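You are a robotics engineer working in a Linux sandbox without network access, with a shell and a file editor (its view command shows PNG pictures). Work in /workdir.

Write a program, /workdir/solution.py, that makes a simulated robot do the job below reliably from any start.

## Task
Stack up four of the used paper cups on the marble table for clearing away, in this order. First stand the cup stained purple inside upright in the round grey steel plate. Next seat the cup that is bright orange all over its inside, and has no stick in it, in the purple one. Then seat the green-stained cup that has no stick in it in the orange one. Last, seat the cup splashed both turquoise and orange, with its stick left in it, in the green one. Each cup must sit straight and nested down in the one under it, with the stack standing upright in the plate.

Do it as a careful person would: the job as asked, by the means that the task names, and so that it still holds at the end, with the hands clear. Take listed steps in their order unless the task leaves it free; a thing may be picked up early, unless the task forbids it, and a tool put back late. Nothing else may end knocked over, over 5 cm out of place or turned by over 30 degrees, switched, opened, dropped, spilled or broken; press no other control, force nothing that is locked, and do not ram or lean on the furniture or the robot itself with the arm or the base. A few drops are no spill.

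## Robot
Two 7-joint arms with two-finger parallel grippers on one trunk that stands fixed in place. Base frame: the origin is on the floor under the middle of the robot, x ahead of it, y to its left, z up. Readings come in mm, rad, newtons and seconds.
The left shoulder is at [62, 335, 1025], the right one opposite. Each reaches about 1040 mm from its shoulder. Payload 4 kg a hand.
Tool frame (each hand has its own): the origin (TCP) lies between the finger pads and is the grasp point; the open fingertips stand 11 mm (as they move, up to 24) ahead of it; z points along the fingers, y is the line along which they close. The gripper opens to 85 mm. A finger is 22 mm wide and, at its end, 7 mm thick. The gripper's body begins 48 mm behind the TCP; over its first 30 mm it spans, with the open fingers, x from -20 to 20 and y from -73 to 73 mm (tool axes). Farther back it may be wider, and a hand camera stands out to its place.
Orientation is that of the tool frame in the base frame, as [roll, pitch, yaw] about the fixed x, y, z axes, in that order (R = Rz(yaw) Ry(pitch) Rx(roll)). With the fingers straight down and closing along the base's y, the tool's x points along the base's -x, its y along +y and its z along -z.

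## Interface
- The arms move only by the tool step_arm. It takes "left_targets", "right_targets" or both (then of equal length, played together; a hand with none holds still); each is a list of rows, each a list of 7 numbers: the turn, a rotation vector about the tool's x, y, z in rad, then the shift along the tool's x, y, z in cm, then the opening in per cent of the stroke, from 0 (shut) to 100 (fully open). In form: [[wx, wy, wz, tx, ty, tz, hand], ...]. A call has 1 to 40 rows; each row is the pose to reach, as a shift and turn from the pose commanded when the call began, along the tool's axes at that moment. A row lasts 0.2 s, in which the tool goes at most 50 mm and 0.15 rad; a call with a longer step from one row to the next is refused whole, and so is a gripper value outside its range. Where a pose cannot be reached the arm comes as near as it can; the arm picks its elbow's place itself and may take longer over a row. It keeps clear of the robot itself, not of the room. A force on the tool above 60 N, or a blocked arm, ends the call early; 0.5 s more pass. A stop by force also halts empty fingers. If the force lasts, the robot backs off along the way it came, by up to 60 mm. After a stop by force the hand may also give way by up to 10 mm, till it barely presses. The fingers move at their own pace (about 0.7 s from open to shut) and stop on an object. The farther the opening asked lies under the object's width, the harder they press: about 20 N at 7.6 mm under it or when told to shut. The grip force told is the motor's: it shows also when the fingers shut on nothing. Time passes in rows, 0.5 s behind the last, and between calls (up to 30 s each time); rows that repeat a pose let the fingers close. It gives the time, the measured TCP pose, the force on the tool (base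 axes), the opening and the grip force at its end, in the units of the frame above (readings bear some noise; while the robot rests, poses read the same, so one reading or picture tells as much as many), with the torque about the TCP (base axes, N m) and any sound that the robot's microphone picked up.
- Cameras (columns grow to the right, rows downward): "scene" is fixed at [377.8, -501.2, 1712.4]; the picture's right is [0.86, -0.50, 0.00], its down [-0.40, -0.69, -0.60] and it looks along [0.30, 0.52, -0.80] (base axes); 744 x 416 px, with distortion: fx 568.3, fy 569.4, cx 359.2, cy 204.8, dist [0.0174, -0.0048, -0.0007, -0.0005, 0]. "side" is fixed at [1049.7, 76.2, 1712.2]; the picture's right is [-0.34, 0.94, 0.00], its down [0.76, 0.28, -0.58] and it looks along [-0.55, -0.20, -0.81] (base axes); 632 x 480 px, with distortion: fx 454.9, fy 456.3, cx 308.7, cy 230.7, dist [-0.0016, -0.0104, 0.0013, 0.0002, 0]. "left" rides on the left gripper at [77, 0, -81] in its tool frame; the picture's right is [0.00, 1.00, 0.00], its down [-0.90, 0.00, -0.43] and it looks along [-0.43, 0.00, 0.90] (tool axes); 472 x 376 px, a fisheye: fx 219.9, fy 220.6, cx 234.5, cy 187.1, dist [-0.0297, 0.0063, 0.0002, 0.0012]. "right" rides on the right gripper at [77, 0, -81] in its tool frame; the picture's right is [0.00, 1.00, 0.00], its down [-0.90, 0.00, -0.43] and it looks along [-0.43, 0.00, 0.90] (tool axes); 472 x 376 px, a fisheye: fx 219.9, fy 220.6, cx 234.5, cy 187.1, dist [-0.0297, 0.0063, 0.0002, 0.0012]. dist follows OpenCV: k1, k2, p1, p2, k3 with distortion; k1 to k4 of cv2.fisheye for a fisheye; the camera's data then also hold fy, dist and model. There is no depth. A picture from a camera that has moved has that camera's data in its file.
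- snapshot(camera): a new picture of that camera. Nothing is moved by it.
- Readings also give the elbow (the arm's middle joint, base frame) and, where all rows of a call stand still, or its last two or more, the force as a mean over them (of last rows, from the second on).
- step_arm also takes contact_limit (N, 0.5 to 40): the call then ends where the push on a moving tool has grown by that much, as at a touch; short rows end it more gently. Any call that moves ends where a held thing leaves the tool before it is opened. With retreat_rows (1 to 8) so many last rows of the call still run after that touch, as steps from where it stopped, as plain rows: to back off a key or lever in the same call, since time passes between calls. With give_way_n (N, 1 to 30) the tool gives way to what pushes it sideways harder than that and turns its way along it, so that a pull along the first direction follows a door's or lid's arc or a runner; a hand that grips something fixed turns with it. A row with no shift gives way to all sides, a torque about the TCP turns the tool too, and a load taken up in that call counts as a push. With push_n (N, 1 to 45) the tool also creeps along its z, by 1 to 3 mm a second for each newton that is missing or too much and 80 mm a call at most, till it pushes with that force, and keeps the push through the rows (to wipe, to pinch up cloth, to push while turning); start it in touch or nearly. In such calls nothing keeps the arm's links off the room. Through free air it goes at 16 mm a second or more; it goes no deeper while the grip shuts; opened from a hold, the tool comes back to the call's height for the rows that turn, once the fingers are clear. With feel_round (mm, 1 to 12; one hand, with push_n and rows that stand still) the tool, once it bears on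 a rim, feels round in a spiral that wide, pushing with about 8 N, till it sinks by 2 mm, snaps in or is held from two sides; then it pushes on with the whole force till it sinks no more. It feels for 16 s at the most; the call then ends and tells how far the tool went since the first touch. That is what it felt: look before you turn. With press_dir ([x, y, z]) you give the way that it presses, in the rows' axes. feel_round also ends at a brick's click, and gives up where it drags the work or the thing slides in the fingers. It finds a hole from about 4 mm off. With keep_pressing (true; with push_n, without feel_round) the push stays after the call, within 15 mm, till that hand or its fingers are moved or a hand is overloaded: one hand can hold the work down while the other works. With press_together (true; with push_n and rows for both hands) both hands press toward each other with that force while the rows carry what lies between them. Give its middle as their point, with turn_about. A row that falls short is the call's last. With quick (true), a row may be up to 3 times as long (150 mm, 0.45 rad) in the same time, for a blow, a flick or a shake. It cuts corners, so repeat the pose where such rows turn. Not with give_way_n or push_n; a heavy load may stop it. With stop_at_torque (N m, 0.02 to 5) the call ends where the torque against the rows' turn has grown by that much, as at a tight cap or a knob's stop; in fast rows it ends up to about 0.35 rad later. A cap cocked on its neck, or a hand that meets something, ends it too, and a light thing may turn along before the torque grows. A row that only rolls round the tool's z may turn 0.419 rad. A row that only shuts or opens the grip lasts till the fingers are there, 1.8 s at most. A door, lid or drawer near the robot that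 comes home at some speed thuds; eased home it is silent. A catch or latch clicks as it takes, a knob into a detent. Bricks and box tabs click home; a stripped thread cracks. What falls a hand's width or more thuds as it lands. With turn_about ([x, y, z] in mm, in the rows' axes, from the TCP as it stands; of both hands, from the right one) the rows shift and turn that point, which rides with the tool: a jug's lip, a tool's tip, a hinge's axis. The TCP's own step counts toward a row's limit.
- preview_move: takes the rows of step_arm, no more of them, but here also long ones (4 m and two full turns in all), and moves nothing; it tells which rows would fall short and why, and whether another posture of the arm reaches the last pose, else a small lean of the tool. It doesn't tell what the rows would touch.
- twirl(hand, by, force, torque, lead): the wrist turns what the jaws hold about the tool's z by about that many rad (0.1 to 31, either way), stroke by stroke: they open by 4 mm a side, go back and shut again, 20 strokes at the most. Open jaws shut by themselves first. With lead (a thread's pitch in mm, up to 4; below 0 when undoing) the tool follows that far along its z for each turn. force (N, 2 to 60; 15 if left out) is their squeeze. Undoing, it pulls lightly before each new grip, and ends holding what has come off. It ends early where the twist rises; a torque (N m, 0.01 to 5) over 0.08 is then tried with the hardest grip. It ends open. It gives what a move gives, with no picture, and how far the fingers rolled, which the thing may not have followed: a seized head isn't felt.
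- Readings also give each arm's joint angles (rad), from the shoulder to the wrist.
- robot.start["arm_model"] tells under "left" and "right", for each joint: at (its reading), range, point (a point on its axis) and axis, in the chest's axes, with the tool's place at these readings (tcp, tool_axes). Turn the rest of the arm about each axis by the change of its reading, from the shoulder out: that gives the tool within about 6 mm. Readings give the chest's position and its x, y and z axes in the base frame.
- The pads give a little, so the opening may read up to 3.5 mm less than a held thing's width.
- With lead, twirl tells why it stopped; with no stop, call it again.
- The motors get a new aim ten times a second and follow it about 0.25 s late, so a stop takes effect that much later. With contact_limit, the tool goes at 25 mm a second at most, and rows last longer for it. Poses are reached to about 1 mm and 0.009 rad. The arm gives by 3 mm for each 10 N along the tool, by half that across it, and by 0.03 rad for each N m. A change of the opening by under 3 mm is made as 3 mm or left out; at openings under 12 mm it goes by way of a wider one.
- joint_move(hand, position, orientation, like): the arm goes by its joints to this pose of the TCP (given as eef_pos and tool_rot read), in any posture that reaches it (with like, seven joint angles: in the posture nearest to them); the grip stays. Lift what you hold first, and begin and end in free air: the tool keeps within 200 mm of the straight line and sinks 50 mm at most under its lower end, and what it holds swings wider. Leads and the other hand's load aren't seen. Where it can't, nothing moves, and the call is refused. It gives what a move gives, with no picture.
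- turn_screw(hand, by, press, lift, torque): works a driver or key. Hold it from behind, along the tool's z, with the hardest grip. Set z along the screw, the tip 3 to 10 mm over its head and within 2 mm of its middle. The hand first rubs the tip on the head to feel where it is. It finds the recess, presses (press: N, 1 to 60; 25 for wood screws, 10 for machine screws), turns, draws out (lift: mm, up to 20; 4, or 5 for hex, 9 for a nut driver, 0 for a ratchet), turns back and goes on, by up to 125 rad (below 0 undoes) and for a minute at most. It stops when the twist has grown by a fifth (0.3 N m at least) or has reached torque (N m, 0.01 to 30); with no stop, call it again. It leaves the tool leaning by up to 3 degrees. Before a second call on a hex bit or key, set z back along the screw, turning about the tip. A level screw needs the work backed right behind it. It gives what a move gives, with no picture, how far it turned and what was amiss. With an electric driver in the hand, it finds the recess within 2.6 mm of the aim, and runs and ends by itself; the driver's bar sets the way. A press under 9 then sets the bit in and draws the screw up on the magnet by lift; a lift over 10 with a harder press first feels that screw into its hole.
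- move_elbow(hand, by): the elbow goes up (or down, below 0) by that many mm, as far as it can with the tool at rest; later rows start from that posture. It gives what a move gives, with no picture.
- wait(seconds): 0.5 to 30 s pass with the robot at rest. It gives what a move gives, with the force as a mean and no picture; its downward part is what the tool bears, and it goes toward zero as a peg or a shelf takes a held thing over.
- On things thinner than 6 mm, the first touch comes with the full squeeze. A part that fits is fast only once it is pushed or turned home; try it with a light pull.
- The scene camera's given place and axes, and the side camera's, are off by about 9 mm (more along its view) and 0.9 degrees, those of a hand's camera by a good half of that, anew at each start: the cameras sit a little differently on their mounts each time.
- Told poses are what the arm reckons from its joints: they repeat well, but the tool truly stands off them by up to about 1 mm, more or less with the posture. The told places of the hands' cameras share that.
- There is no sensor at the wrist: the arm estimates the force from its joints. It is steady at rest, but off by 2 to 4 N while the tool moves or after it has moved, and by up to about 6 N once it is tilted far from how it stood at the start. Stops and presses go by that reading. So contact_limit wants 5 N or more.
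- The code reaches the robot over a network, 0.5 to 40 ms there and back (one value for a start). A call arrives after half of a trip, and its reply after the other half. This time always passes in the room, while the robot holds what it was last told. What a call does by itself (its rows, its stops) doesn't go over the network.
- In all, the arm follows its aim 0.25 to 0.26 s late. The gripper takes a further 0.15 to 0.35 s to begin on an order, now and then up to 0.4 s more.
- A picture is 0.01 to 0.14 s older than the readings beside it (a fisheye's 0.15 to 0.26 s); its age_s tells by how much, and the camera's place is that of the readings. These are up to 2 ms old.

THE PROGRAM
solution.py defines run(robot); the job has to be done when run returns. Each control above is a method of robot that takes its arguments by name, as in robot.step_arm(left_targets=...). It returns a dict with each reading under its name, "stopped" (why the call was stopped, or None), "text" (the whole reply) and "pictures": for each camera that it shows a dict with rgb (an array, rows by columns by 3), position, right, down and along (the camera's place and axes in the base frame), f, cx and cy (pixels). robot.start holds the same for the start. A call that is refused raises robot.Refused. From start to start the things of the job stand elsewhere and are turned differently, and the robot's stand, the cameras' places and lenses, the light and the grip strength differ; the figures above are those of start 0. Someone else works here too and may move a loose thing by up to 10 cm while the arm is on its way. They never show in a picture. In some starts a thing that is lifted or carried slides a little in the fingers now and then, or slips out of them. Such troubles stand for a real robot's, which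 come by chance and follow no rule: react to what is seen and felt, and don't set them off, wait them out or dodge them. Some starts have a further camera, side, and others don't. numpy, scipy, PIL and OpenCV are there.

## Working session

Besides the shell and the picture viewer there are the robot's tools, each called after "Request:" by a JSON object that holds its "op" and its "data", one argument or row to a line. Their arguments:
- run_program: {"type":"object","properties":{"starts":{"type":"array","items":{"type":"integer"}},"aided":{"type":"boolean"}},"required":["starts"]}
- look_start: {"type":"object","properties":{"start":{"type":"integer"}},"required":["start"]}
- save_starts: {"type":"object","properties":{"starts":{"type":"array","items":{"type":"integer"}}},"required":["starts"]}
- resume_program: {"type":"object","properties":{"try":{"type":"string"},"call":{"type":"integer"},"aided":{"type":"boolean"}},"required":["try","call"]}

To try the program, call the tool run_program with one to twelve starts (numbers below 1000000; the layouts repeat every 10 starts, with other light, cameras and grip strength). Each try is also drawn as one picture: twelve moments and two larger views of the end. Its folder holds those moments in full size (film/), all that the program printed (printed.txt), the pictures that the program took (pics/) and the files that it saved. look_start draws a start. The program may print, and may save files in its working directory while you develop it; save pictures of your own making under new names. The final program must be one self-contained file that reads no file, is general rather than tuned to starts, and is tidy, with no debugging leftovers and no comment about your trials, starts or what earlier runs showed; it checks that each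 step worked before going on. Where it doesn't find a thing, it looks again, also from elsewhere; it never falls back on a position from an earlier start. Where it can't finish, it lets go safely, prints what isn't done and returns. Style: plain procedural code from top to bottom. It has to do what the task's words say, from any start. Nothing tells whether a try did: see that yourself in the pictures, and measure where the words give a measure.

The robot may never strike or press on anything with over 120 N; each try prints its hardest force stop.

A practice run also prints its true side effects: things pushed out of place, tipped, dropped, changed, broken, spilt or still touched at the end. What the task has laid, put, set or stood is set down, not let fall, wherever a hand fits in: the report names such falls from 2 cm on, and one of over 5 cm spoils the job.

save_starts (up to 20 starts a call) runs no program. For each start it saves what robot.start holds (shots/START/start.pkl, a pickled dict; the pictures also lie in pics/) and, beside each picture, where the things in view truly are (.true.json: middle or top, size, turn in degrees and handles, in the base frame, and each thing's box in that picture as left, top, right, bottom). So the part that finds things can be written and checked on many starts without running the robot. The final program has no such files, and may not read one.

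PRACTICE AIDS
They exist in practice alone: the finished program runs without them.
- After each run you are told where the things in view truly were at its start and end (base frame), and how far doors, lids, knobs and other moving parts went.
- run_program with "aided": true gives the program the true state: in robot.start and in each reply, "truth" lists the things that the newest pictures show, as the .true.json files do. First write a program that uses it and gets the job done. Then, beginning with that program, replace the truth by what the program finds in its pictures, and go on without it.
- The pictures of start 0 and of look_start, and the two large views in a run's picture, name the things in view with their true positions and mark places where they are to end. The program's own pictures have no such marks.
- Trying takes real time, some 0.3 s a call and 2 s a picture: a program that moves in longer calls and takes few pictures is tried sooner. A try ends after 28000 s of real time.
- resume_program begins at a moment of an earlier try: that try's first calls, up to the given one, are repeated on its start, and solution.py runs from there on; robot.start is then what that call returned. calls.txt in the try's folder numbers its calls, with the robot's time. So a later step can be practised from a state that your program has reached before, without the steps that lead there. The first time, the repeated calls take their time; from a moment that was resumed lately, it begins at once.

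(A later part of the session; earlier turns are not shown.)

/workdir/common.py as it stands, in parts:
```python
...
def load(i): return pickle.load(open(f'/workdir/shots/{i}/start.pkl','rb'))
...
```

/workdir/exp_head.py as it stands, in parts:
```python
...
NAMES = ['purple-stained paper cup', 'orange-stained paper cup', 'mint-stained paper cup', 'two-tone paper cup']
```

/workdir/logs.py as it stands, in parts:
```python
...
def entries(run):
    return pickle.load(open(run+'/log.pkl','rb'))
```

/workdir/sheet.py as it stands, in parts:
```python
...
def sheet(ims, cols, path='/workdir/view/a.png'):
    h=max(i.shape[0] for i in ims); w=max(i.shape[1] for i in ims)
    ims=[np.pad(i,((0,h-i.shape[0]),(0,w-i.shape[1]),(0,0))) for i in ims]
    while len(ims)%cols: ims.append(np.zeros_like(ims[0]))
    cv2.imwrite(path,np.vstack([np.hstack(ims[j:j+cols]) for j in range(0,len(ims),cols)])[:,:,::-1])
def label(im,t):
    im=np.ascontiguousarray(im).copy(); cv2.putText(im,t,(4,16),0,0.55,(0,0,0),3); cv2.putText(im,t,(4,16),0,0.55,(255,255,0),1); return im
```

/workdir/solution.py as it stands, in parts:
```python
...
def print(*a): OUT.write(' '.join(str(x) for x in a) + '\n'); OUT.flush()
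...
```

```bash
cd /workdir && cat solution.py | sed -n 1,400p; cat logs.py data.py sheet.py common.py; python -c "
import pickle,numpy as np
np.set_printoptions(precision=2,suppress=True)
print(pickle.load(open('seg1.pkl','rb')))"
```

```text
import numpy as np, pickle, time
from scipy.spatial.transform import Rotation as Rot

SH = np.array([62., 335., 1025.])
S = {}
OUT = open('out.txt', 'w')
def print(*a): OUT.write(' '.join(str(x) for x in a) + '\n'); OUT.flush()
LOG = []

def note(r, tag=''):
    S['r'] = r
    for t in r.get('truth', []) or []:
        if isinstance(t, dict): S.setdefault('T', {})[t['name']] = t
    print(tag, r['time_s'], r['left_eef_pos'], r['left_tool_rot'], 'F', r['left_wrist_force'], 'op', r['left_opening'], r['left_grasp_force'], r['stopped'])
    return r

def pose(hand):
    r = S['r']
    return np.array(r[hand + '_eef_pos']), Rot.from_euler('xyz', r[hand + '_tool_rot']).as_matrix()

def frame(psi, th):
    h = np.array([np.cos(psi), np.sin(psi), 0]); up = np.array([0, 0, 1.])
    z = np.sin(th) * h - np.cos(th) * up; x = np.cos(th) * h + np.sin(th) * up
    return np.column_stack([x, np.cross(z, x), z])

def move(robot, way, op, hand='left', step=35., tag='', **kw):
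    way = list(way) + [way[-1]] * kw.pop('rest', 0)
    p0, R0 = pose(hand); rows = []; p, R = p0, R0
    for p1, R1 in way:
        p1 = np.asarray(p1, float)
        w = Rot.from_matrix(R.T @ R1).as_rotvec()
        n = int(max(1, np.ceil(np.linalg.norm(p1 - p) / step), np.ceil(np.linalg.norm(w) / 0.13)))
        for k in range(1, n + 1):
            Rk = R @ Rot.from_rotvec(w * k / n).as_matrix()
            rows.append([*Rot.from_matrix(R0.T @ Rk).as_rotvec(), *(R0.T @ (p + (p1 - p) * k / n - p0) / 10), op / 0.85])
        p, R = p1, R1
    rows = [[float(v) for v in r] for r in rows]
    return note(robot.step_arm(**{hand + '_targets': rows}, **kw), tag)

def aim(p):
    d = p - SH; psi = np.arctan2(d[1], d[0])
    for th in np.radians(np.arange(20, 60, 1)):
        R = frame(psi, th)
        if np.linalg.norm(p - 310 * R[:, 2] - SH) < 715: break
    return psi, th

def snap(robot, tag, cams=('left',)):
    for c in cams:
        r = robot.snapshot(camera=c)
        for t in r.get('truth', []) or []:
            S.setdefault('T', {})[t['name']] = t
        LOG.append((tag, c, r, {k: v for k, v in S['r'].items() if k != 'pictures'}, dict(S['T'])))
    print('      ', tag, ' | '.join('%s %s t%d y%d' % (n[:3], [int(v) for v in S['T'][n]['centre']], S['T'][n]['tilt'], S['T'][n]['yaw']) for n in NAMES))

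NAMES = ['purple-stained paper cup', 'orange-stained paper cup', 'mint-stained paper cup', 'two-tone paper cup']


def run(robot):
    try: body(robot)
    finally:
        pickle.dump(LOG, open('log.pkl', 'wb'))

def body(robot):
    note(robot.start)
    p, R = pose('right')
    r = move(robot, [([300, -430, 1230], R)], 85, hand='right')
    R1 = frame(-0.4, 0.45)
    r = note(robot.joint_move(hand='left', position=[600, 60, 1150], orientation=[float(a) for a in Rot.from_matrix(R1).as_euler('xyz')]), 'jm')
    snap(robot, 'over', ('left', 'scene', 'side'))
    move(robot, [([660, -110, 1120], frame(-0.6, 0.45))], 85, tag='over', rest=2)
    snap(robot, 'overb')
    up = np.array([0, 0, 1.]); G = 63
    for k, n in enumerate(NAMES):
      for attempt in range(4):
        plate = np.array(S['T']['steel plate']['centre'])
        for it in range(3):
            c = np.array(S['T'][n]['centre']); c[2] = 935
            g = np.array([plate[0], plate[1], 938 + 25 * k])
            ps, th = aim(c + 60 * up); ps2, th2 = aim(g + 100 * up); th = max(th, th2, 0.45)
            R = frame(ps, th); R2 = frame(ps2, th)
            move(robot, [([c[0], c[1], max(pose('left')[0][2], 1000)], R), (c + 70 * up, R)], 85, tag='above', rest=2)
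            snap(robot, 'above%d' % k)
            if S['T'][n]['tilt'] > 20 or S['T'][n]['centre'][2] > 900:
                for j, d in enumerate(([0, 0, 150], [-80, 40, 150], [-40, -60, 100])):
                    move(robot, [(c + d, R)], 85, tag='fallen', rest=2)
                    snap(robot, 'fallen%d_%d' % (k, j), ('left', 'scene', 'side') if j == 1 else ('left',))
                return
            if np.linalg.norm(np.array(S['T'][n]['centre'])[:2] - c[:2]) < 3: break
            print('EVENT moved', n, c, S['T'][n]['centre'])
        move(robot, [(c + 30 * up, R)], 85, step=15, tag='near', rest=4)
        snap(robot, 'near%d' % k)
        if np.linalg.norm(np.array(S['T'][n]['centre'])[:2] - c[:2]) > 3:
            print('EVENT moved late', n, c, S['T'][n]['centre']); continue
        move(robot, [(c, R)], 85, step=15, tag='down', rest=2)
        snap(robot, 'down%d' % k)
        for G in (74, 70.8, 67.6, 64.4):
            r = move(robot, [(c, R), (c, R)], G, tag='close')
            if r['left_grasp_force'] > 4: break
        snap(robot, 'held%d' % k)
        back = -np.array([np.cos(ps), np.sin(ps), 0]) * (22 if k == 0 else 0)
        hi = g[2] + 85
        h2 = np.array([np.cos(ps2), np.sin(ps2), 0])
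        ok = True
        legs = [('lift', [(c + 5 * up, R), (c + 8 * up + back, R), ([c[0] + back[0], c[1] + back[1], hi + 15], R)]),
                ('before', [(np.array([g[0], g[1], hi + 15]) - 90 * h2, R2)])]
        for tag, way in legs:
            r = move(robot, way, G, step=25, tag=tag, rest=2)
            snap(robot, '%s%d' % (tag, k), ('left', 'scene') if tag == 'before' else ('left',))
            if r['stopped'] or r['left_grasp_force'] < 2: ok = False; break
        if ok:
            t = S['T'][NAMES[k - 1] if k else 'steel plate']
            if np.linalg.norm(g[:2] - t['centre'][:2]) > 15: print('EVENT goal moved', g, t['centre'])
            g[:2] = t['centre'][:2]
            if k: g[2] = t['centre'][2] + 41 + 24
            r = move(robot, [([g[0], g[1], hi + 15], R2)], G, step=25, tag='carry', rest=2)
            snap(robot, 'carry%d' % k)
            if r['stopped'] or r['left_grasp_force'] < 2: ok = False
        if not ok:
            print('EVENT lost', n, r['stopped'], r['text'].split('chest axes')[1][60:], {k: v for k, v in r.items() if 'sound' in k})
            robot.wait(seconds=2)
            snap(robot, 'lost%d' % k, ('left', 'scene', 'side'))
            continue
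        r = move(robot, [(g + 20 * up, R2)], G, step=15, tag='lower')
        if r['stopped']: print('EVENT lower', r['stopped'])
        move(robot, [(g - 3 * up, R2)], G, step=3, tag='touch', contact_limit=8)
        snap(robot, 'low%d' % k)
        p, _ = pose('left')
        move(robot, [(p, R2)] * 2, 85, tag='open')
        move(robot, [(p + 70 * up, R2)], 85, step=20, tag='up', rest=2)
        snap(robot, 'up%d' % k, ('left', 'scene'))
        break
import pickle, glob, numpy as np
NAMES = ['purple-stained paper cup', 'orange-stained paper cup', 'mint-stained paper cup', 'two-tone paper cup']
def entries(run):
    return pickle.load(open(run+'/log.pkl','rb'))
import glob, pickle, numpy as np, cv2
from scipy.spatial.transform import Rotation as Rot
from logs import *
from common import project
import sfm
def corrected(e,q):
    p=dict(e[2]['pictures']['left']); s=e[3]
    T=np.array(s['left_eef_pos']); R=Rot.from_euler('xyz',s['left_tool_rot']).as_matrix()
    C,A=sfm.cam(q); p['position']=T+R@C; p['right'],p['down'],p['along']=A@R.T
    return p
def polar(pic,c,r0,r1,n=180,dr=0.25):
    a=np.arange(n)*2*np.pi/n; r=np.arange(r0,r1,dr)
    P=np.stack([c[0]+r[:,None]*np.cos(a),c[1]+r[:,None]*np.sin(a),np.full((len(r),n),c[2])],-1)
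    uv=project(pic,P).astype(np.float32)
    return cv2.remap(pic['rgb'],uv[...,0],uv[...,1],cv2.INTER_CUBIC)
import sys, pickle, numpy as np, cv2
def sheet(ims, cols, path='/workdir/view/a.png'):
    h=max(i.shape[0] for i in ims); w=max(i.shape[1] for i in ims)
    ims=[np.pad(i,((0,h-i.shape[0]),(0,w-i.shape[1]),(0,0))) for i in ims]
    while len(ims)%cols: ims.append(np.zeros_like(ims[0]))
    cv2.imwrite(path,np.vstack([np.hstack(ims[j:j+cols]) for j in range(0,len(ims),cols)])[:,:,::-1])
def label(im,t):
    im=np.ascontiguousarray(im).copy(); cv2.putText(im,t,(4,16),0,0.55,(0,0,0),3); cv2.putText(im,t,(4,16),0,0.55,(255,255,0),1); return im
import pickle, json, numpy as np, cv2
def load(i): return pickle.load(open(f'/workdir/shots/{i}/start.pkl','rb'))
def truth(i):
    s=load(i); seen={}
    for c in s['pictures']:
        for t in json.load(open(f'/workdir/shots/{i}/pics/000_{c}.true.json'))['things']:
            seen.setdefault(t['name'],t)
    return seen
def project(pic,P):
    P=np.asarray(P,float); d=P-np.asarray(pic['position'])
    x=d@np.asarray(pic['right']); y=d@np.asarray(pic['down']); z=d@np.asarray(pic['along'])
    k=pic['dist']
    if pic['model']=='fisheye':
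        r=np.hypot(x,y); th=np.arctan2(r,z); t2=th*th
        s=th*(1+t2*(k[0]+t2*(k[1]+t2*(k[2]+t2*k[3]))))/np.maximum(r,1e-9)
        u,v=x*s,y*s
    else:
        a,b=x/z,y/z; r2=a*a+b*b; s=1+r2*(k[0]+r2*(k[1]+r2*k[4]))
        u=a*s+2*k[2]*a*b+k[3]*(r2+2*a*a); v=b*s+k[2]*(r2+2*b*b)+2*k[3]*a*b
    return np.stack([pic['cx']+pic['f']*u,pic['cy']+pic['fy']*v],-1)
def ortho(pic,x0,x1,y0,y1,z,res=1.0):
    xs=np.arange(x1,x0,-res); ys=np.arange(y1,y0,-res)
    X,Y=np.meshgrid(xs,ys,indexing='ij')
    uv=project(pic,np.stack([X,Y,np.full_like(X,z)],-1)).astype(np.float32)
    return cv2.remap(pic['rgb'],uv[...,0],uv[...,1],cv2.INTER_CUBIC)
[[[  9.47 -47.32  10.51]
  [  9.72 -43.12   9.95]]

 [[  1.23 -42.15  12.4 ]
  [ -8.37 -41.96  10.89]]

 [[-10.81 -42.14   2.84]
  [-11.55 -42.42 -26.84]]

 [[  5.78 -56.23 -24.58]
  [  6.12 -55.51  -1.41]]

 [[ 24.06 -46.24 -29.19]
  [ -6.83 -35.86 -38.74]]

 [[  8.74 -16.86 -46.05]
  [  8.97 -13.86 -46.18]]

 [[  9.12 -10.43 -45.68]
  [  9.05   1.2  -48.58]]

 [[  6.61 -22.99 -51.6 ]
  [  6.55 -19.97 -49.19]]]
```

```bash
cd /workdir && cat joint.py && ls runs && python - <<'E'
from logs import *; from sheet import *
L=entries('runs/006_start14')
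print([(e[0],e[1]) for e in L])
ims=[label(e[2]['pictures']['left']['rgb'],e[0]) for e in L if e[1]=='left'][:12]
sheet(ims,4)
print(L[0][2]['pictures']['left'].keys(), L[0][2].keys())
E
```

```text
import sys
from data import *
import vis
from sfm import *
seg=pickle.load(open(sys.argv[1],'rb')); G=run_images(); runs=list(G); LL={r:[e for e in entries(r) if e[1]=='left'] for r in runs}
for it in range(2):
    Q=[];OB=[];RO=[]
    for ri,r in enumerate(runs):
        q,E,n,w,rms=fit(G[r],seg); Q.append(q); OB.append((E,n,w)); ro=[]
        for e in LL[r]:
            if e[0][:-1] in('above','near','up') or e[0]=='overb':
                k=1 if e[0]=='overb' else int(e[0][-1]); t=e[4][NAMES[k]]
                if t['tilt']>1: continue
                c=np.array(t['centre'])+[0,0,40.]
                v=vis.make_view(corrected(e,q)); f=vis.fit_rim(v,c)
                if f['support']<.8 or np.linalg.norm(f['centre']-c)>7: continue
                s=e[3]; T=np.array(s['left_eef_pos']); R=Rot.from_euler('xyz',s['left_tool_rot']).as_matrix()
                ring=f['centre']+vis.spokes(8)*f['radius']
                ro.append((k,T,R,c,(ring-v['pos'])@v['axes'].T,e[0]))
        RO.append([np.array([x[i] for x in ro]) for i in range(6)])
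    def rimres(q,ro,rad):
        k,T,R,c,d,_=ro; C,A=cam(q); o=T+R@C; dw=np.einsum('nij,nkj->nki',R,d@A)
        P=o[:,None]+dw*((c[:,2]-o[:,2])[:,None]/dw[...,2])[...,None]; m=P.mean(1)
        return np.c_[(m-c)[:,:2],np.linalg.norm(P-m[:,None],axis=2).mean(1)-rad[k]]
    ns=seg.size
    def res(x):
        sg=x[:ns].reshape(seg.shape); rad=x[ns:ns+4]; qs=x[ns+4:].reshape(-1,7); P,D=samples(sg); out=[(sg-seg).ravel()/3]
        for q,(E,n,w),ro in zip(qs,OB,RO):
            out+=[w*(((proj(q,P)-E)*n).sum(1)+q[6])/0.3,q[:3]/4,q[3:6]/0.006,[q[6]/0.5],(rimres(q,ro,rad)/[1,1,.6]).ravel()]
        return np.concatenate(out)
    s=least_squares(res,np.r_[seg.ravel(),[36]*4,np.ravel(Q)],loss='soft_l1',x_scale=np.r_[np.ones(ns+4),np.tile([1,1,1,.01,.01,.01,.3],len(runs))],max_nfev=15)
    seg=s.x[:ns].reshape(seg.shape); rad=s.x[ns:ns+4]; qs=s.x[ns+4:].reshape(-1,7)
print(seg.round(1).reshape(-1,6),rad.round(2)); pickle.dump(seg,open('seg1.pkl','wb'))
al=[]
for r,q,ro in zip(runs,qs,RO):
    q2,E,n,w,rms=fit(G[r],seg); e=rimres(q2,ro,rad); al.append(e)
    print(r[5:],q2[:3].round(1),np.degrees(q2[3:6]).round(2),q2[6].round(2),round(rms,2),'d',(q2-q)[:3].round(1),'err',e.mean(0).round(1),np.abs(e).max(0).round(1),len(e))
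al=np.vstack(al); print(al.mean(0),al.std(0))
002_start0
003_start1
003_start2
003_start3
005_start12
005_start13
005_start4
005_start5
005_start6
005_start7
005_start8
005_start9
006_start10
006_start11
006_start14
006_start15
006_start16
006_start17
006_start18
006_start19
006_start20
006_start21
006_start22
006_start23
[('over', 'left'), ('over', 'scene'), ('over', 'side'), ('overb', 'left'), ('above0', 'left'), ('near0', 'left'), ('down0', 'left'), ('held0', 'left'), ('lift0', 'left'), ('lost0', 'left'), ('lost0', 'scene'), ('lost0', 'side'), ('above0', 'left'), ('near0', 'left'), ('down0', 'left'), ('held0', 'left'), ('lift0', 'left'), ('before0', 'left'), ('before0', 'scene'), ('carry0', 'left'), ('low0', 'left'), ('up0', 'left'), ('up0', 'scene'), ('above1', 'left'), ('near1', 'left'), ('above1', 'left'), ('near1', 'left'), ('down1', 'left'), ('held1', 'left'), ('lift1', 'left'), ('before1', 'left'), ('before1', 'scene'), ('carry1', 'left'), ('low1', 'left'), ('up1', 'left'), ('up1', 'scene'), ('above2', 'left'), ('near2', 'left'), ('down2', 'left'), ('held2', 'left'), ('lift2', 'left'), ('before2', 'left'), ('before2', 'scene'), ('carry2', 'left'), ('low2', 'left'), ('up2', 'left'), ('up2', 'scene'), ('above3', 'left'), ('near3', 'left'), ('down3', 'left'), ('held3', 'left'), ('lift3', 'left'), ('before3', 'left'), ('before3', 'scene'), ('carry3', 'left'), ('low3', 'left'), ('up3', 'left'), ('up3', 'scene')]
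dict_keys(['position', 'right', 'down', 'along', 'f', 'cx', 'cy', 'fy', 'dist', 'model', 'age_s', 'rgb']) dict_keys(['stopped', 'text', 'taken', 'truth', 'pictures'])
```

View /workdir/view/a.png

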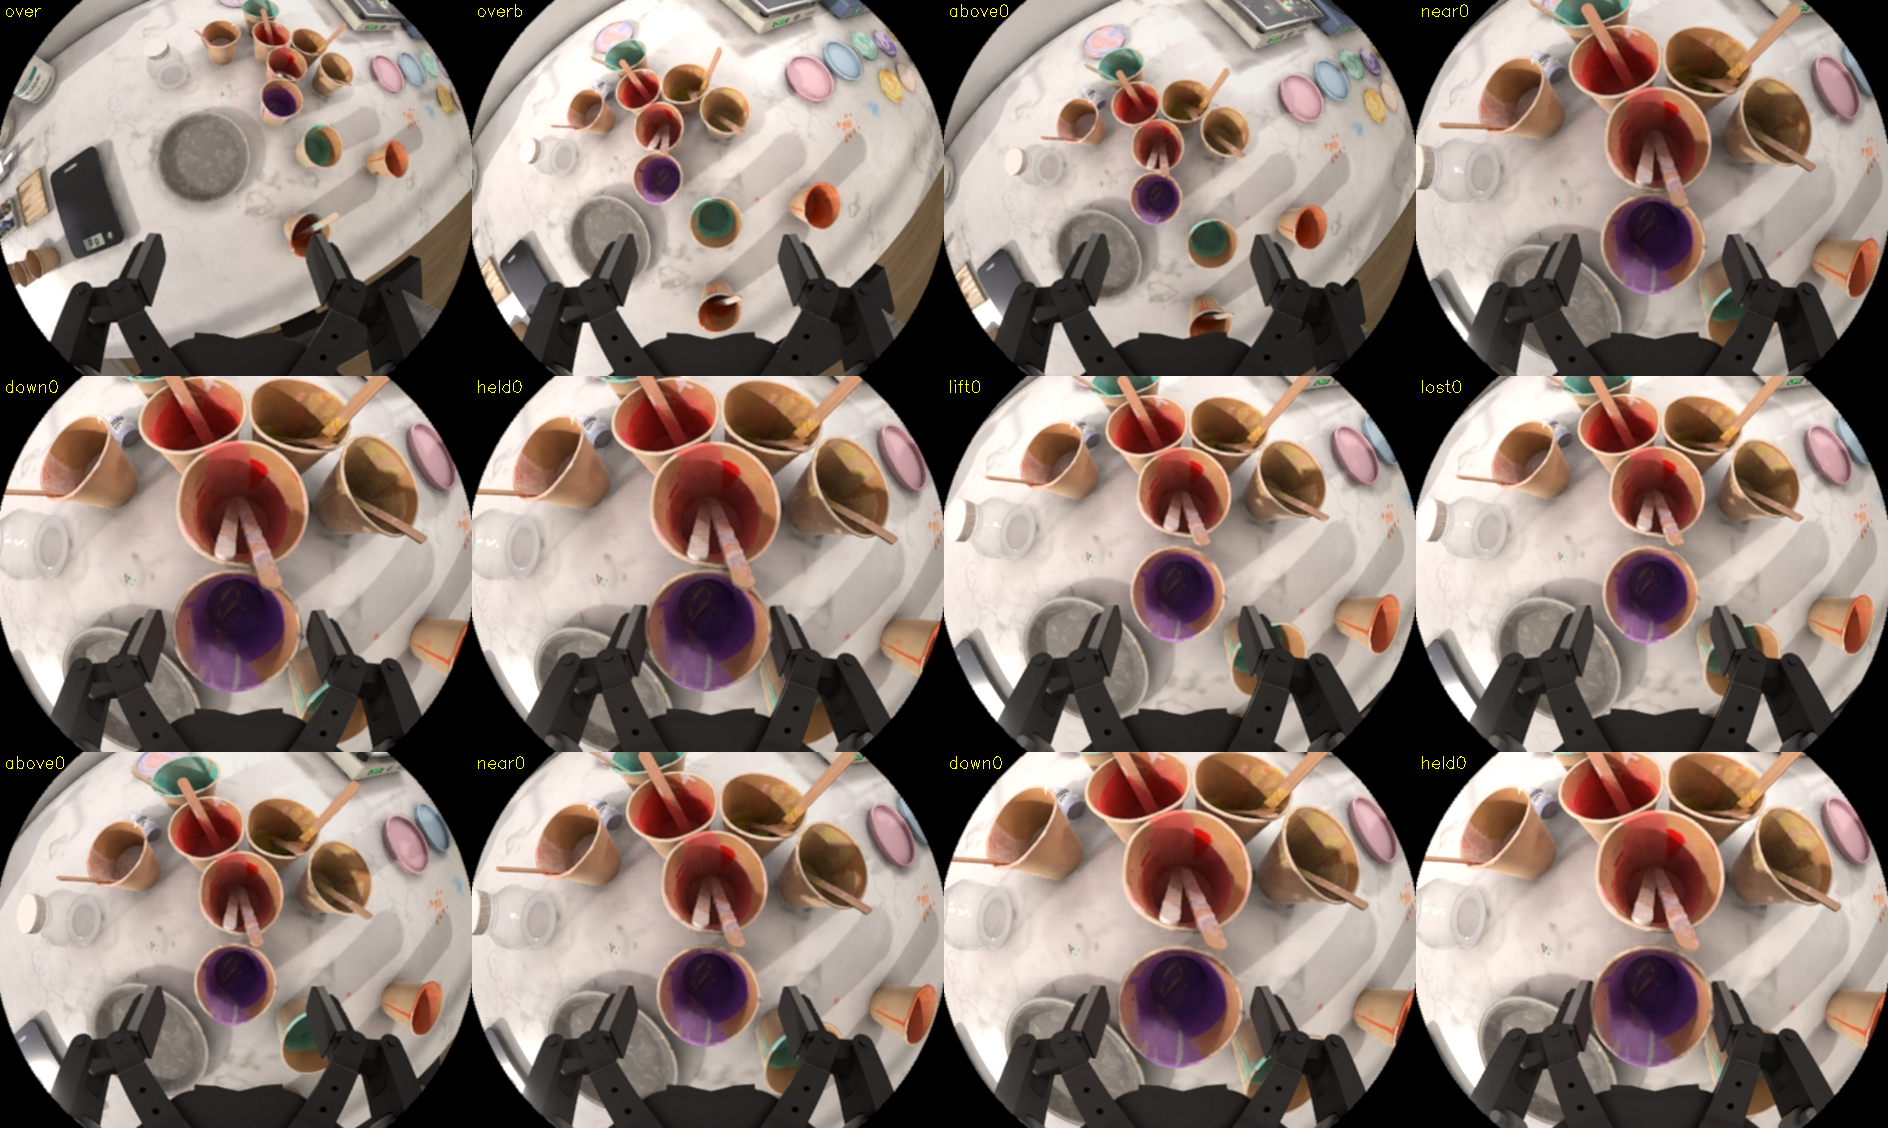

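```bash
cd /workdir && cat > per.py <<'E'
import cv2
import numpy as np
from scipy.ndimage import maximum_filter
from scipy.optimize import least_squares
from scipy.spatial.transform import Rotation

UP = np.array([0.0, 0.0, 1.0])
RIM, FOOT, TALL = 36.0, 23.0, 82.0
PLATE, PLATE_TALL = 88.0, 18.0

MOUNT_PLACE = np.array([77.0, 0.0, -82.0])
MOUNT_AXES = np.array([[0.0, 1.0, 0.0], [-0.9026, 0.0, -0.4305], [-0.4305, 0.0, 0.9026]])
OUTLINE = np.array([[9.47, -47.32, 10.51, 9.72, -43.12, 9.95], [1.23, -42.15, 12.40, -8.37, -41.96, 10.89],
                    [-10.81, -42.14, 2.84, -11.55, -42.42, -26.84], [5.78, -56.23, -24.58, 6.12, -55.51, -1.41],
                    [24.06, -46.24, -29.19, -6.83, -35.86, -38.74], [8.74, -16.86, -46.05, 8.97, -13.86, -46.18],
                    [9.12, -10.43, -45.68, 9.05, 1.20, -48.58], [6.61, -22.99, -51.60, 6.55, -19.97, -49.19]])


def unit(vectors):
    return vectors / np.maximum(np.linalg.norm(vectors, axis=-1, keepdims=True), 1e-9)


def turn(rotvec):
    return Rotation.from_rotvec(rotvec).as_matrix()


def spokes(count):
    angle = np.arange(count) * 2 * np.pi / count
    return np.stack([np.cos(angle), np.sin(angle), 0 * angle], -1)


def apart(a, b):
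    return float(np.linalg.norm((np.asarray(a) - b)[:2]))


def mounted(picture, mount, tcp=np.zeros(3), axes=np.eye(3)):
    return dict(pos=tcp + axes @ (MOUNT_PLACE + mount[:3]), axes=turn(mount[3:6]) @ MOUNT_AXES @ axes.T,
                focal=np.array([picture['f'], picture['fy']]), centre=np.array([picture['cx'], picture['cy']]),
                dist=picture['dist'])


def project(view, points):
    x, y, z = np.moveaxis((points - view['pos']) @ view['axes'].T, -1, 0)
    r = np.maximum(np.hypot(x, y), 1e-9)
    t, k = np.arctan2(r, z), view['dist']
    scale = t * (1 + t * t * (k[0] + t * t * (k[1] + t * t * (k[2] + t * t * k[3])))) / r
    return np.stack([x * scale, y * scale], -1) * view['focal'] + view['centre']


def pick(image, pixels):
    grid = pixels.reshape(-1, pixels.shape[-2], 2).astype(np.float32)
    values = cv2.remap(image, grid[..., 0], grid[..., 1], cv2.INTER_LINEAR)
    return values.reshape(pixels.shape[:-1] + image.shape[2:])


def sample(view, points):
    pixels = project(view, points)
    return pick(view['img'], pixels), pick(view['free'], pixels) > 0.99


def calibrate(pictures):
    lens = pictures[0]
    grey = np.max([cv2.cvtColor(p['rgb'], cv2.COLOR_RGB2GRAY) for p in pictures], 0).astype(np.float32)
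    share = np.linspace(0, 1, 6)[:, None, None]
    points = (OUTLINE[:, :3] * (1 - share) + OUTLINE[:, 3:] * share).reshape(-1, 3)
    along = np.tile(unit(OUTLINE[:, 3:] - OUTLINE[:, :3]), (6, 1))
    points, along = np.vstack([points, points * [1, -1, 1]]), np.vstack([along, along * [-1, 1, -1]])

    def drawn(mount):
        pixels = project(mounted(lens, mount), points)
        tangent = unit(project(mounted(lens, mount), points + 0.5 * along) - pixels)
        return pixels, tangent[:, ::-1] * [1, -1]

    normal = drawn(np.zeros(7))[1]
    shifts = np.mgrid[-15:15.1:1.5, -15:15.1:1.5, -15:15.1:1.5].reshape(3, -1).T
    pixels = project(mounted(lens, np.zeros(7)), points - shifts[:, None])
    soft = cv2.GaussianBlur(grey, (0, 0), 1.2)
    contrast = np.clip(pick(soft, pixels + 2 * normal) - pick(soft, pixels - 2 * normal), -30, 60)
    mount = np.append(shifts[contrast.sum(1).argmax()], np.zeros(4))
    spread = np.array([5, 5, 5, 0.006, 0.006, 0.006, 0.4])
    for span in (4, 3, 2, 2):
        pixels, normal = drawn(mount)
        steps = np.arange(-span, span + 0.01, 0.25)
        across = pixels[:, None] + steps[:, None] * normal[:, None]
        rise = pick(grey, across + 0.75 * normal[:, None]) - pick(grey, across - 0.75 * normal[:, None])
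        peak = np.maximum(rise - 0.5 * rise.max(1, keepdims=True), 0)
        edge = pixels + normal * (peak @ steps / (peak.sum(1) + 1e-9))[:, None]
        weight = np.clip(rise.max(1) / 25, 0, 1) / 0.3
        mount = least_squares(lambda m: np.append(weight * (np.sum((drawn(m)[0] - edge) * normal, 1) + m[6]), m / spread),
                              mount, loss='soft_l1', x_scale=spread).x
    return mount


def balance(rgb):
    img = rgb.astype(np.float32)
    top, low = img.max(2), img.min(2)
    marble = (top > 100) & (top - low < 0.22 * top)
    if marble.sum() < 500:
        return img / 220
    clear = marble & (top < 248)
    tones = img[clear if clear.sum() > 500 else marble]
    cast = np.median(tones / tones.mean(1, keepdims=True), 0)
    return img / (cast * np.percentile(img[marble].mean(1), 60)).astype(np.float32)


def hide(view, points):
    hull = cv2.convexHull(np.round(project(view, points)).astype(np.int32))
    cv2.fillConvexPoly(view['free'], hull, 0)
    cv2.polylines(view['free'], [hull], True, 0, 3)


def make_view(picture, mount, tcp, axes, opening):
    view = mounted(picture, mount, tcp, axes)
    height, width = picture['rgb'].shape[:2]
    view['img'] = balance(picture['rgb'])
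    view['free'] = np.zeros((height, width), np.float32)
    cv2.circle(view['free'], (width // 2, height // 2), width // 2 - 6, 1, -1)
    view['free'][[0, -1]] = 0
    pad = opening / 2
    for half, corners in ((11, [(pad, 12), (pad + 7, 12), (pad + 13, -25), (pad, -28)]),
                          (19, [(pad + 2, -27), (pad + 26, -25), (60, -75), (14, -75)]),
                          (20, [(-22, -50), (22, -50), (40, -75), (-40, -75)])):
        for side in (-1, 1):
            hide(view, tcp + np.array([[x, side * y, z] for x in (-half, half) for y, z in corners]) @ axes.T)
    return view


def saturation(colour):
    return (colour.max(-1) - colour.min(-1)) / (colour.max(-1) + 0.12)


def best_ring(gain, stiffness):
    count, size = gain.shape
    jump = stiffness * (np.arange(size)[:, None] - np.arange(size)) ** 2
    total, trail = np.zeros(size), []
    for i in range(2 * count):
        options = total[None] - jump
        trail.append(options.argmax(1))
        total = options.max(1) + gain[i % count]
    path = [int(total.argmax())]
    for back in trail[:0:-1]:
        path.append(back[path[-1]])
    return np.roll(path[::-1][count // 2:count // 2 + count], count // 2)


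def fit_rim(view, centre, spans=(9, 5)):
    centre = np.array(centre, float)
    out, radius = spokes(90), RIM
    for span in spans:
        radii = radius + np.arange(-span - 4, span + 1.6, 0.4)
        colour, free = sample(view, centre + out[:, None] * radii[:, None])
        tint = np.minimum(saturation(colour) / 0.22, 1)
        step = colour[:, 4:] - colour[:, :-4]
        edge = np.tanh(np.linalg.norm(step, axis=-1) / 0.25) + 1.2 * np.clip(tint[:, :-4] - tint[:, 4:], 0, 0.7)
        lip = np.tanh(np.maximum(step.mean(-1), 0) / 0.12)
        seen = free[:, 4:] & free[:, :-4]
        gain = (edge[:, 6:] + 0.8 * lip[:, :-6]) * (seen[:, 6:] & seen[:, :-6])
        radii = radii[8:-2]
        index = best_ring(gain - 0.004 * (radii - radius) ** 2, 0.06)
        strength = gain[np.arange(90), index]
        points = centre + out * radii[index, None]
        weight = np.clip(strength, 0, 0.8) / 0.8
        found = least_squares(lambda c: np.append(weight * (np.linalg.norm(points[:, :2] - c[:2], axis=1) - c[2]), 0.5 * (c[2] - RIM)),
                              [centre[0], centre[1], radius], loss='soft_l1', f_scale=2.0)
        centre[:2], radius = found.x[:2], found.x[2]
    miss = np.abs(np.linalg.norm(points[:, :2] - centre[:2], axis=1) - radius)
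    visible = sample(view, centre + out * radius)[1]
    support = np.sum(weight * (miss < 3.2)) / max(visible.sum(), 45)
    return dict(centre=centre, radius=radius, support=support, visible=visible.mean())


def ring_map(view, z, radius, cell, reach):
    steps = np.arange(-reach, reach + 0.1, cell)
    x, y = np.meshgrid(view['pos'][0] + steps, view['pos'][1] + steps)
    points = np.stack([x, y, np.full_like(x, z)], -1)
    colour, free = sample(view, points)
    free = cv2.erode(free.astype(np.float32), np.ones((3, 3)))
    gx, gy = cv2.Sobel(colour, -1, 1, 0) / 4, cv2.Sobel(colour, -1, 0, 1) / 4
    energy = np.sum(gx * gx + gy * gy, -1) + 0.01
    half = int(radius / cell) + 4
    ky, kx = np.mgrid[-half:half + 1, -half:half + 1] * cell
    r, angle = np.hypot(kx, ky), np.arctan2(ky, kx)
    band = np.exp(-0.5 * ((r - radius) / 2.5) ** 2)
    band, disc = band / band.sum(), (r < radius - 4) / np.sum(r < radius - 4)
    blur = lambda values, kernel: cv2.filter2D((values * free).astype(np.float32), -1, kernel)
    ring = blur(np.sum(gx * gx - gy * gy, -1) / energy, band * np.cos(2 * angle)) + blur(2 * np.sum(gx * gy, -1) / energy, band * np.sin(2 * angle))
    tinted = blur(saturation(colour) > 0.2, disc) / np.maximum(blur(1, disc), 0.4)
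    return points, ring / np.maximum(blur(1, band), 0.7), tinted


def peaks(points, score, least):
    rows, columns = np.nonzero((score == maximum_filter(score, 9)) & (score > least))
    order = np.argsort(-score[rows, columns])
    return points[rows[order], columns[order]], score[rows[order], columns[order]]


def find_rims(view, z):
    points, ring, tinted = ring_map(view, z, RIM - 1, 2.0, 1.3 * (view['pos'][2] - z))
    rims = []
    for guess, sc in list(zip(*peaks(points, ring * tinted ** 2, 0.12)))[:24]:
        if all(apart(guess, rim['centre']) > 55 for rim in rims):
            rim = fit_rim(view, guess, (6, 4)); rim['score'] = sc
            if rim['support'] > 0.6 and abs(rim['radius'] - RIM) < 5:
                rims.append(rim)
    return rims
E
cat > ds.py <<'E'
import glob, pickle, os, numpy as np
from scipy.spatial.transform import Rotation as Rot
from logs import *
import per
RUNS=sorted(glob.glob('runs/00[56]_*'))
def mount(L): return per.calibrate([e[2]['pictures']['left'] for e in L if e[1]=='left' and e[0] in('over','overb','above1','above2')])
def pose(e): s=e[3]; return np.array(s['left_eef_pos']),Rot.from_euler('xyz',s['left_tool_rot']).as_matrix()
def view(e,m): return per.make_view(e[2]['pictures']['left'],m,*pose(e),e[3]['left_opening'])
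def each(runs=RUNS):
    M=pickle.load(open('mounts.pkl','rb')) if os.path.exists('mounts.pkl') else {}
    for r in runs:
        L=[e for e in entries(r) if e[1]=='left']
        if r not in M: M[r]=mount(L); pickle.dump(M,open('mounts.pkl','wb'))
        yield r,L,M[r]
def show(v): return (np.clip(v['img']*200,0,255)*(0.6+0.4*v['free'][...,None])+np.array([0,0,90])*(1-v['free'][...,None])).clip(0,255).astype(np.uint8)
E
python - <<'E'
from ds import *; from sheet import *; import time, cv2
ims=[]
for r,L,m in each(RUNS[::2]):
    print(r,m.round(3))
    for e in L:
        if e[0] in(('over',) if len(ims)%3 else ('over','held1')):
            v=view(e,m); t=time.time(); R=per.find_rims(v,932) if e[0]=='over' else []; im=show(v)
            for f in R:
                cv2.polylines(im,[per.project(v,f['centre']+per.spokes(30)*f['radius']).round().astype(np.int32)],True,(0,255,0),1)
            ims.append(label(im,r[9:]+' %.1fs'%(time.time()-t)))
sheet(ims[:12],4)
E
```

```text
runs/005_start12 [-6.5760e+00 -1.3080e+00  1.0598e+01 -2.0000e-03 -4.0000e-03 -2.0000e-03
  1.0700e-01]
runs/005_start4 [-6.847 -0.997  4.433 -0.011 -0.007  0.     0.068]
runs/005_start6 [ 7.680e-01 -3.143e+00  7.571e+00  2.000e-03 -7.000e-03 -7.000e-03
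  2.600e-02]
runs/005_start8 [-6.503e+00  1.848e+00  6.047e+00 -1.000e-03 -3.000e-03 -0.000e+00
  1.200e-01]
runs/006_start10 [-2.745e+00  7.165e+00  7.445e+00 -0.000e+00 -3.000e-03 -2.000e-03
 -4.300e-02]
runs/006_start14 [ 5.062e+00 -2.506e+00  6.430e-01  5.000e-03 -1.100e-02  9.000e-03
 -4.300e-02]
runs/006_start16 [-3.800e-01  4.350e+00  5.391e+00 -0.000e+00 -1.000e-03 -6.000e-03
 -1.100e-01]
runs/006_start18 [-3.020e+00  4.421e+00  4.770e+00  4.000e-03 -1.000e-03  1.400e-02
  1.500e-02]
runs/006_start20 [-6.731e+00 -5.770e-01  6.393e+00 -0.000e+00 -1.000e-03  0.000e+00
 -5.900e-02]
runs/006_start22 [-5.231e+00  5.228e+00  6.321e+00 -0.000e+00 -2.000e-03 -1.600e-02
 -1.470e-01]
```

View /workdir/view/a.png

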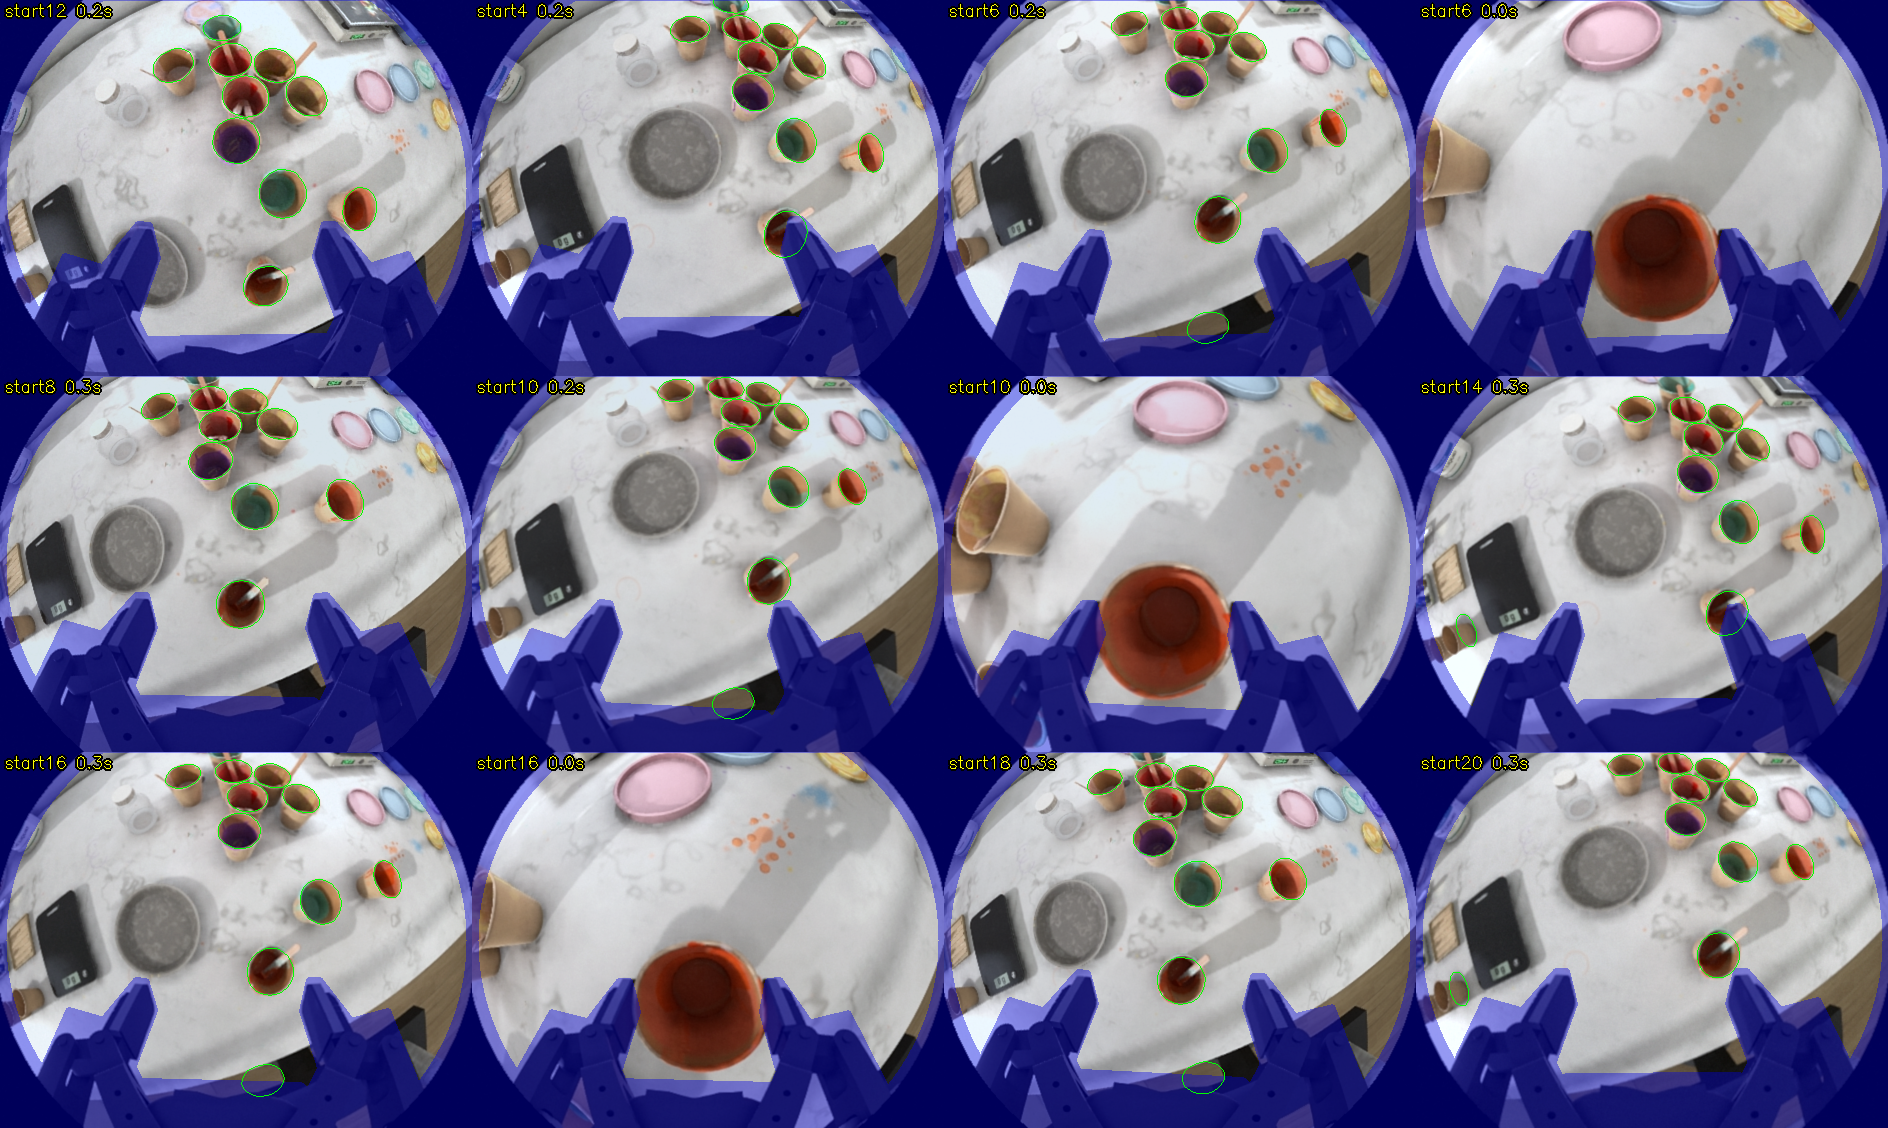

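```bash
cd /workdir && python - <<'E'
import re
s=open('per.py').read()
s=s.replace("(19, [(pad + 2, -27), (pad + 26, -25), (60, -75), (14, -75)])","(14, [(pad, -27), (pad + 26, -25), (62, -75), (16, -75)])").replace("(20, [(-22, -50), (22, -50), (40, -75), (-40, -75)])","(13, [(-22, -48), (22, -48), (40, -75), (-40, -75)])")
open('per.py','w').write(s)
E
python - <<'E'
from ds import *; from sheet import *; import time, cv2
def crop(v,c,half=75,res=0.9):
    s=np.arange(half,-half,-res); X,Y=np.meshgrid(c[0]+s,c[1]+s,indexing='ij')
    col,fr=per.sample(v,np.stack([X,Y,np.full_like(X,c[2])],-1)); return (np.clip(col*200,0,255)*(0.5+0.5*fr[...,None])).astype(np.uint8)
ims=[]
for r,L,m in each([RUNS[i] for i in (8,9,11,13,15,17,19)]):
    pur=np.array(L[0][4][NAMES[0]]['centre']); T=L[1][4]
    if not ims: print({k:np.round(np.array(t['centre'])-pur).tolist() for k,t in T.items() if 'cup' in k})
    vs=[view(e,m) for e in L[:2]]
    for k,t in T.items():
        c=np.array(t['centre']); 
        if 'cup' not in k or c[1]>500: continue
        c[2]=932
        v=max(vs,key=lambda v:per.sample(v,c+per.spokes(20)*50)[1].mean()*300-per.apart(v['pos'],c))
        ims.append(crop(v,c))
    n=n if 'n' in dir() else len(ims)
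sheet(ims,n)
E
```

```text
Traceback (most recent call last):
  File "<stdin>", line 8, in <module>
KeyError: 'centre'
```

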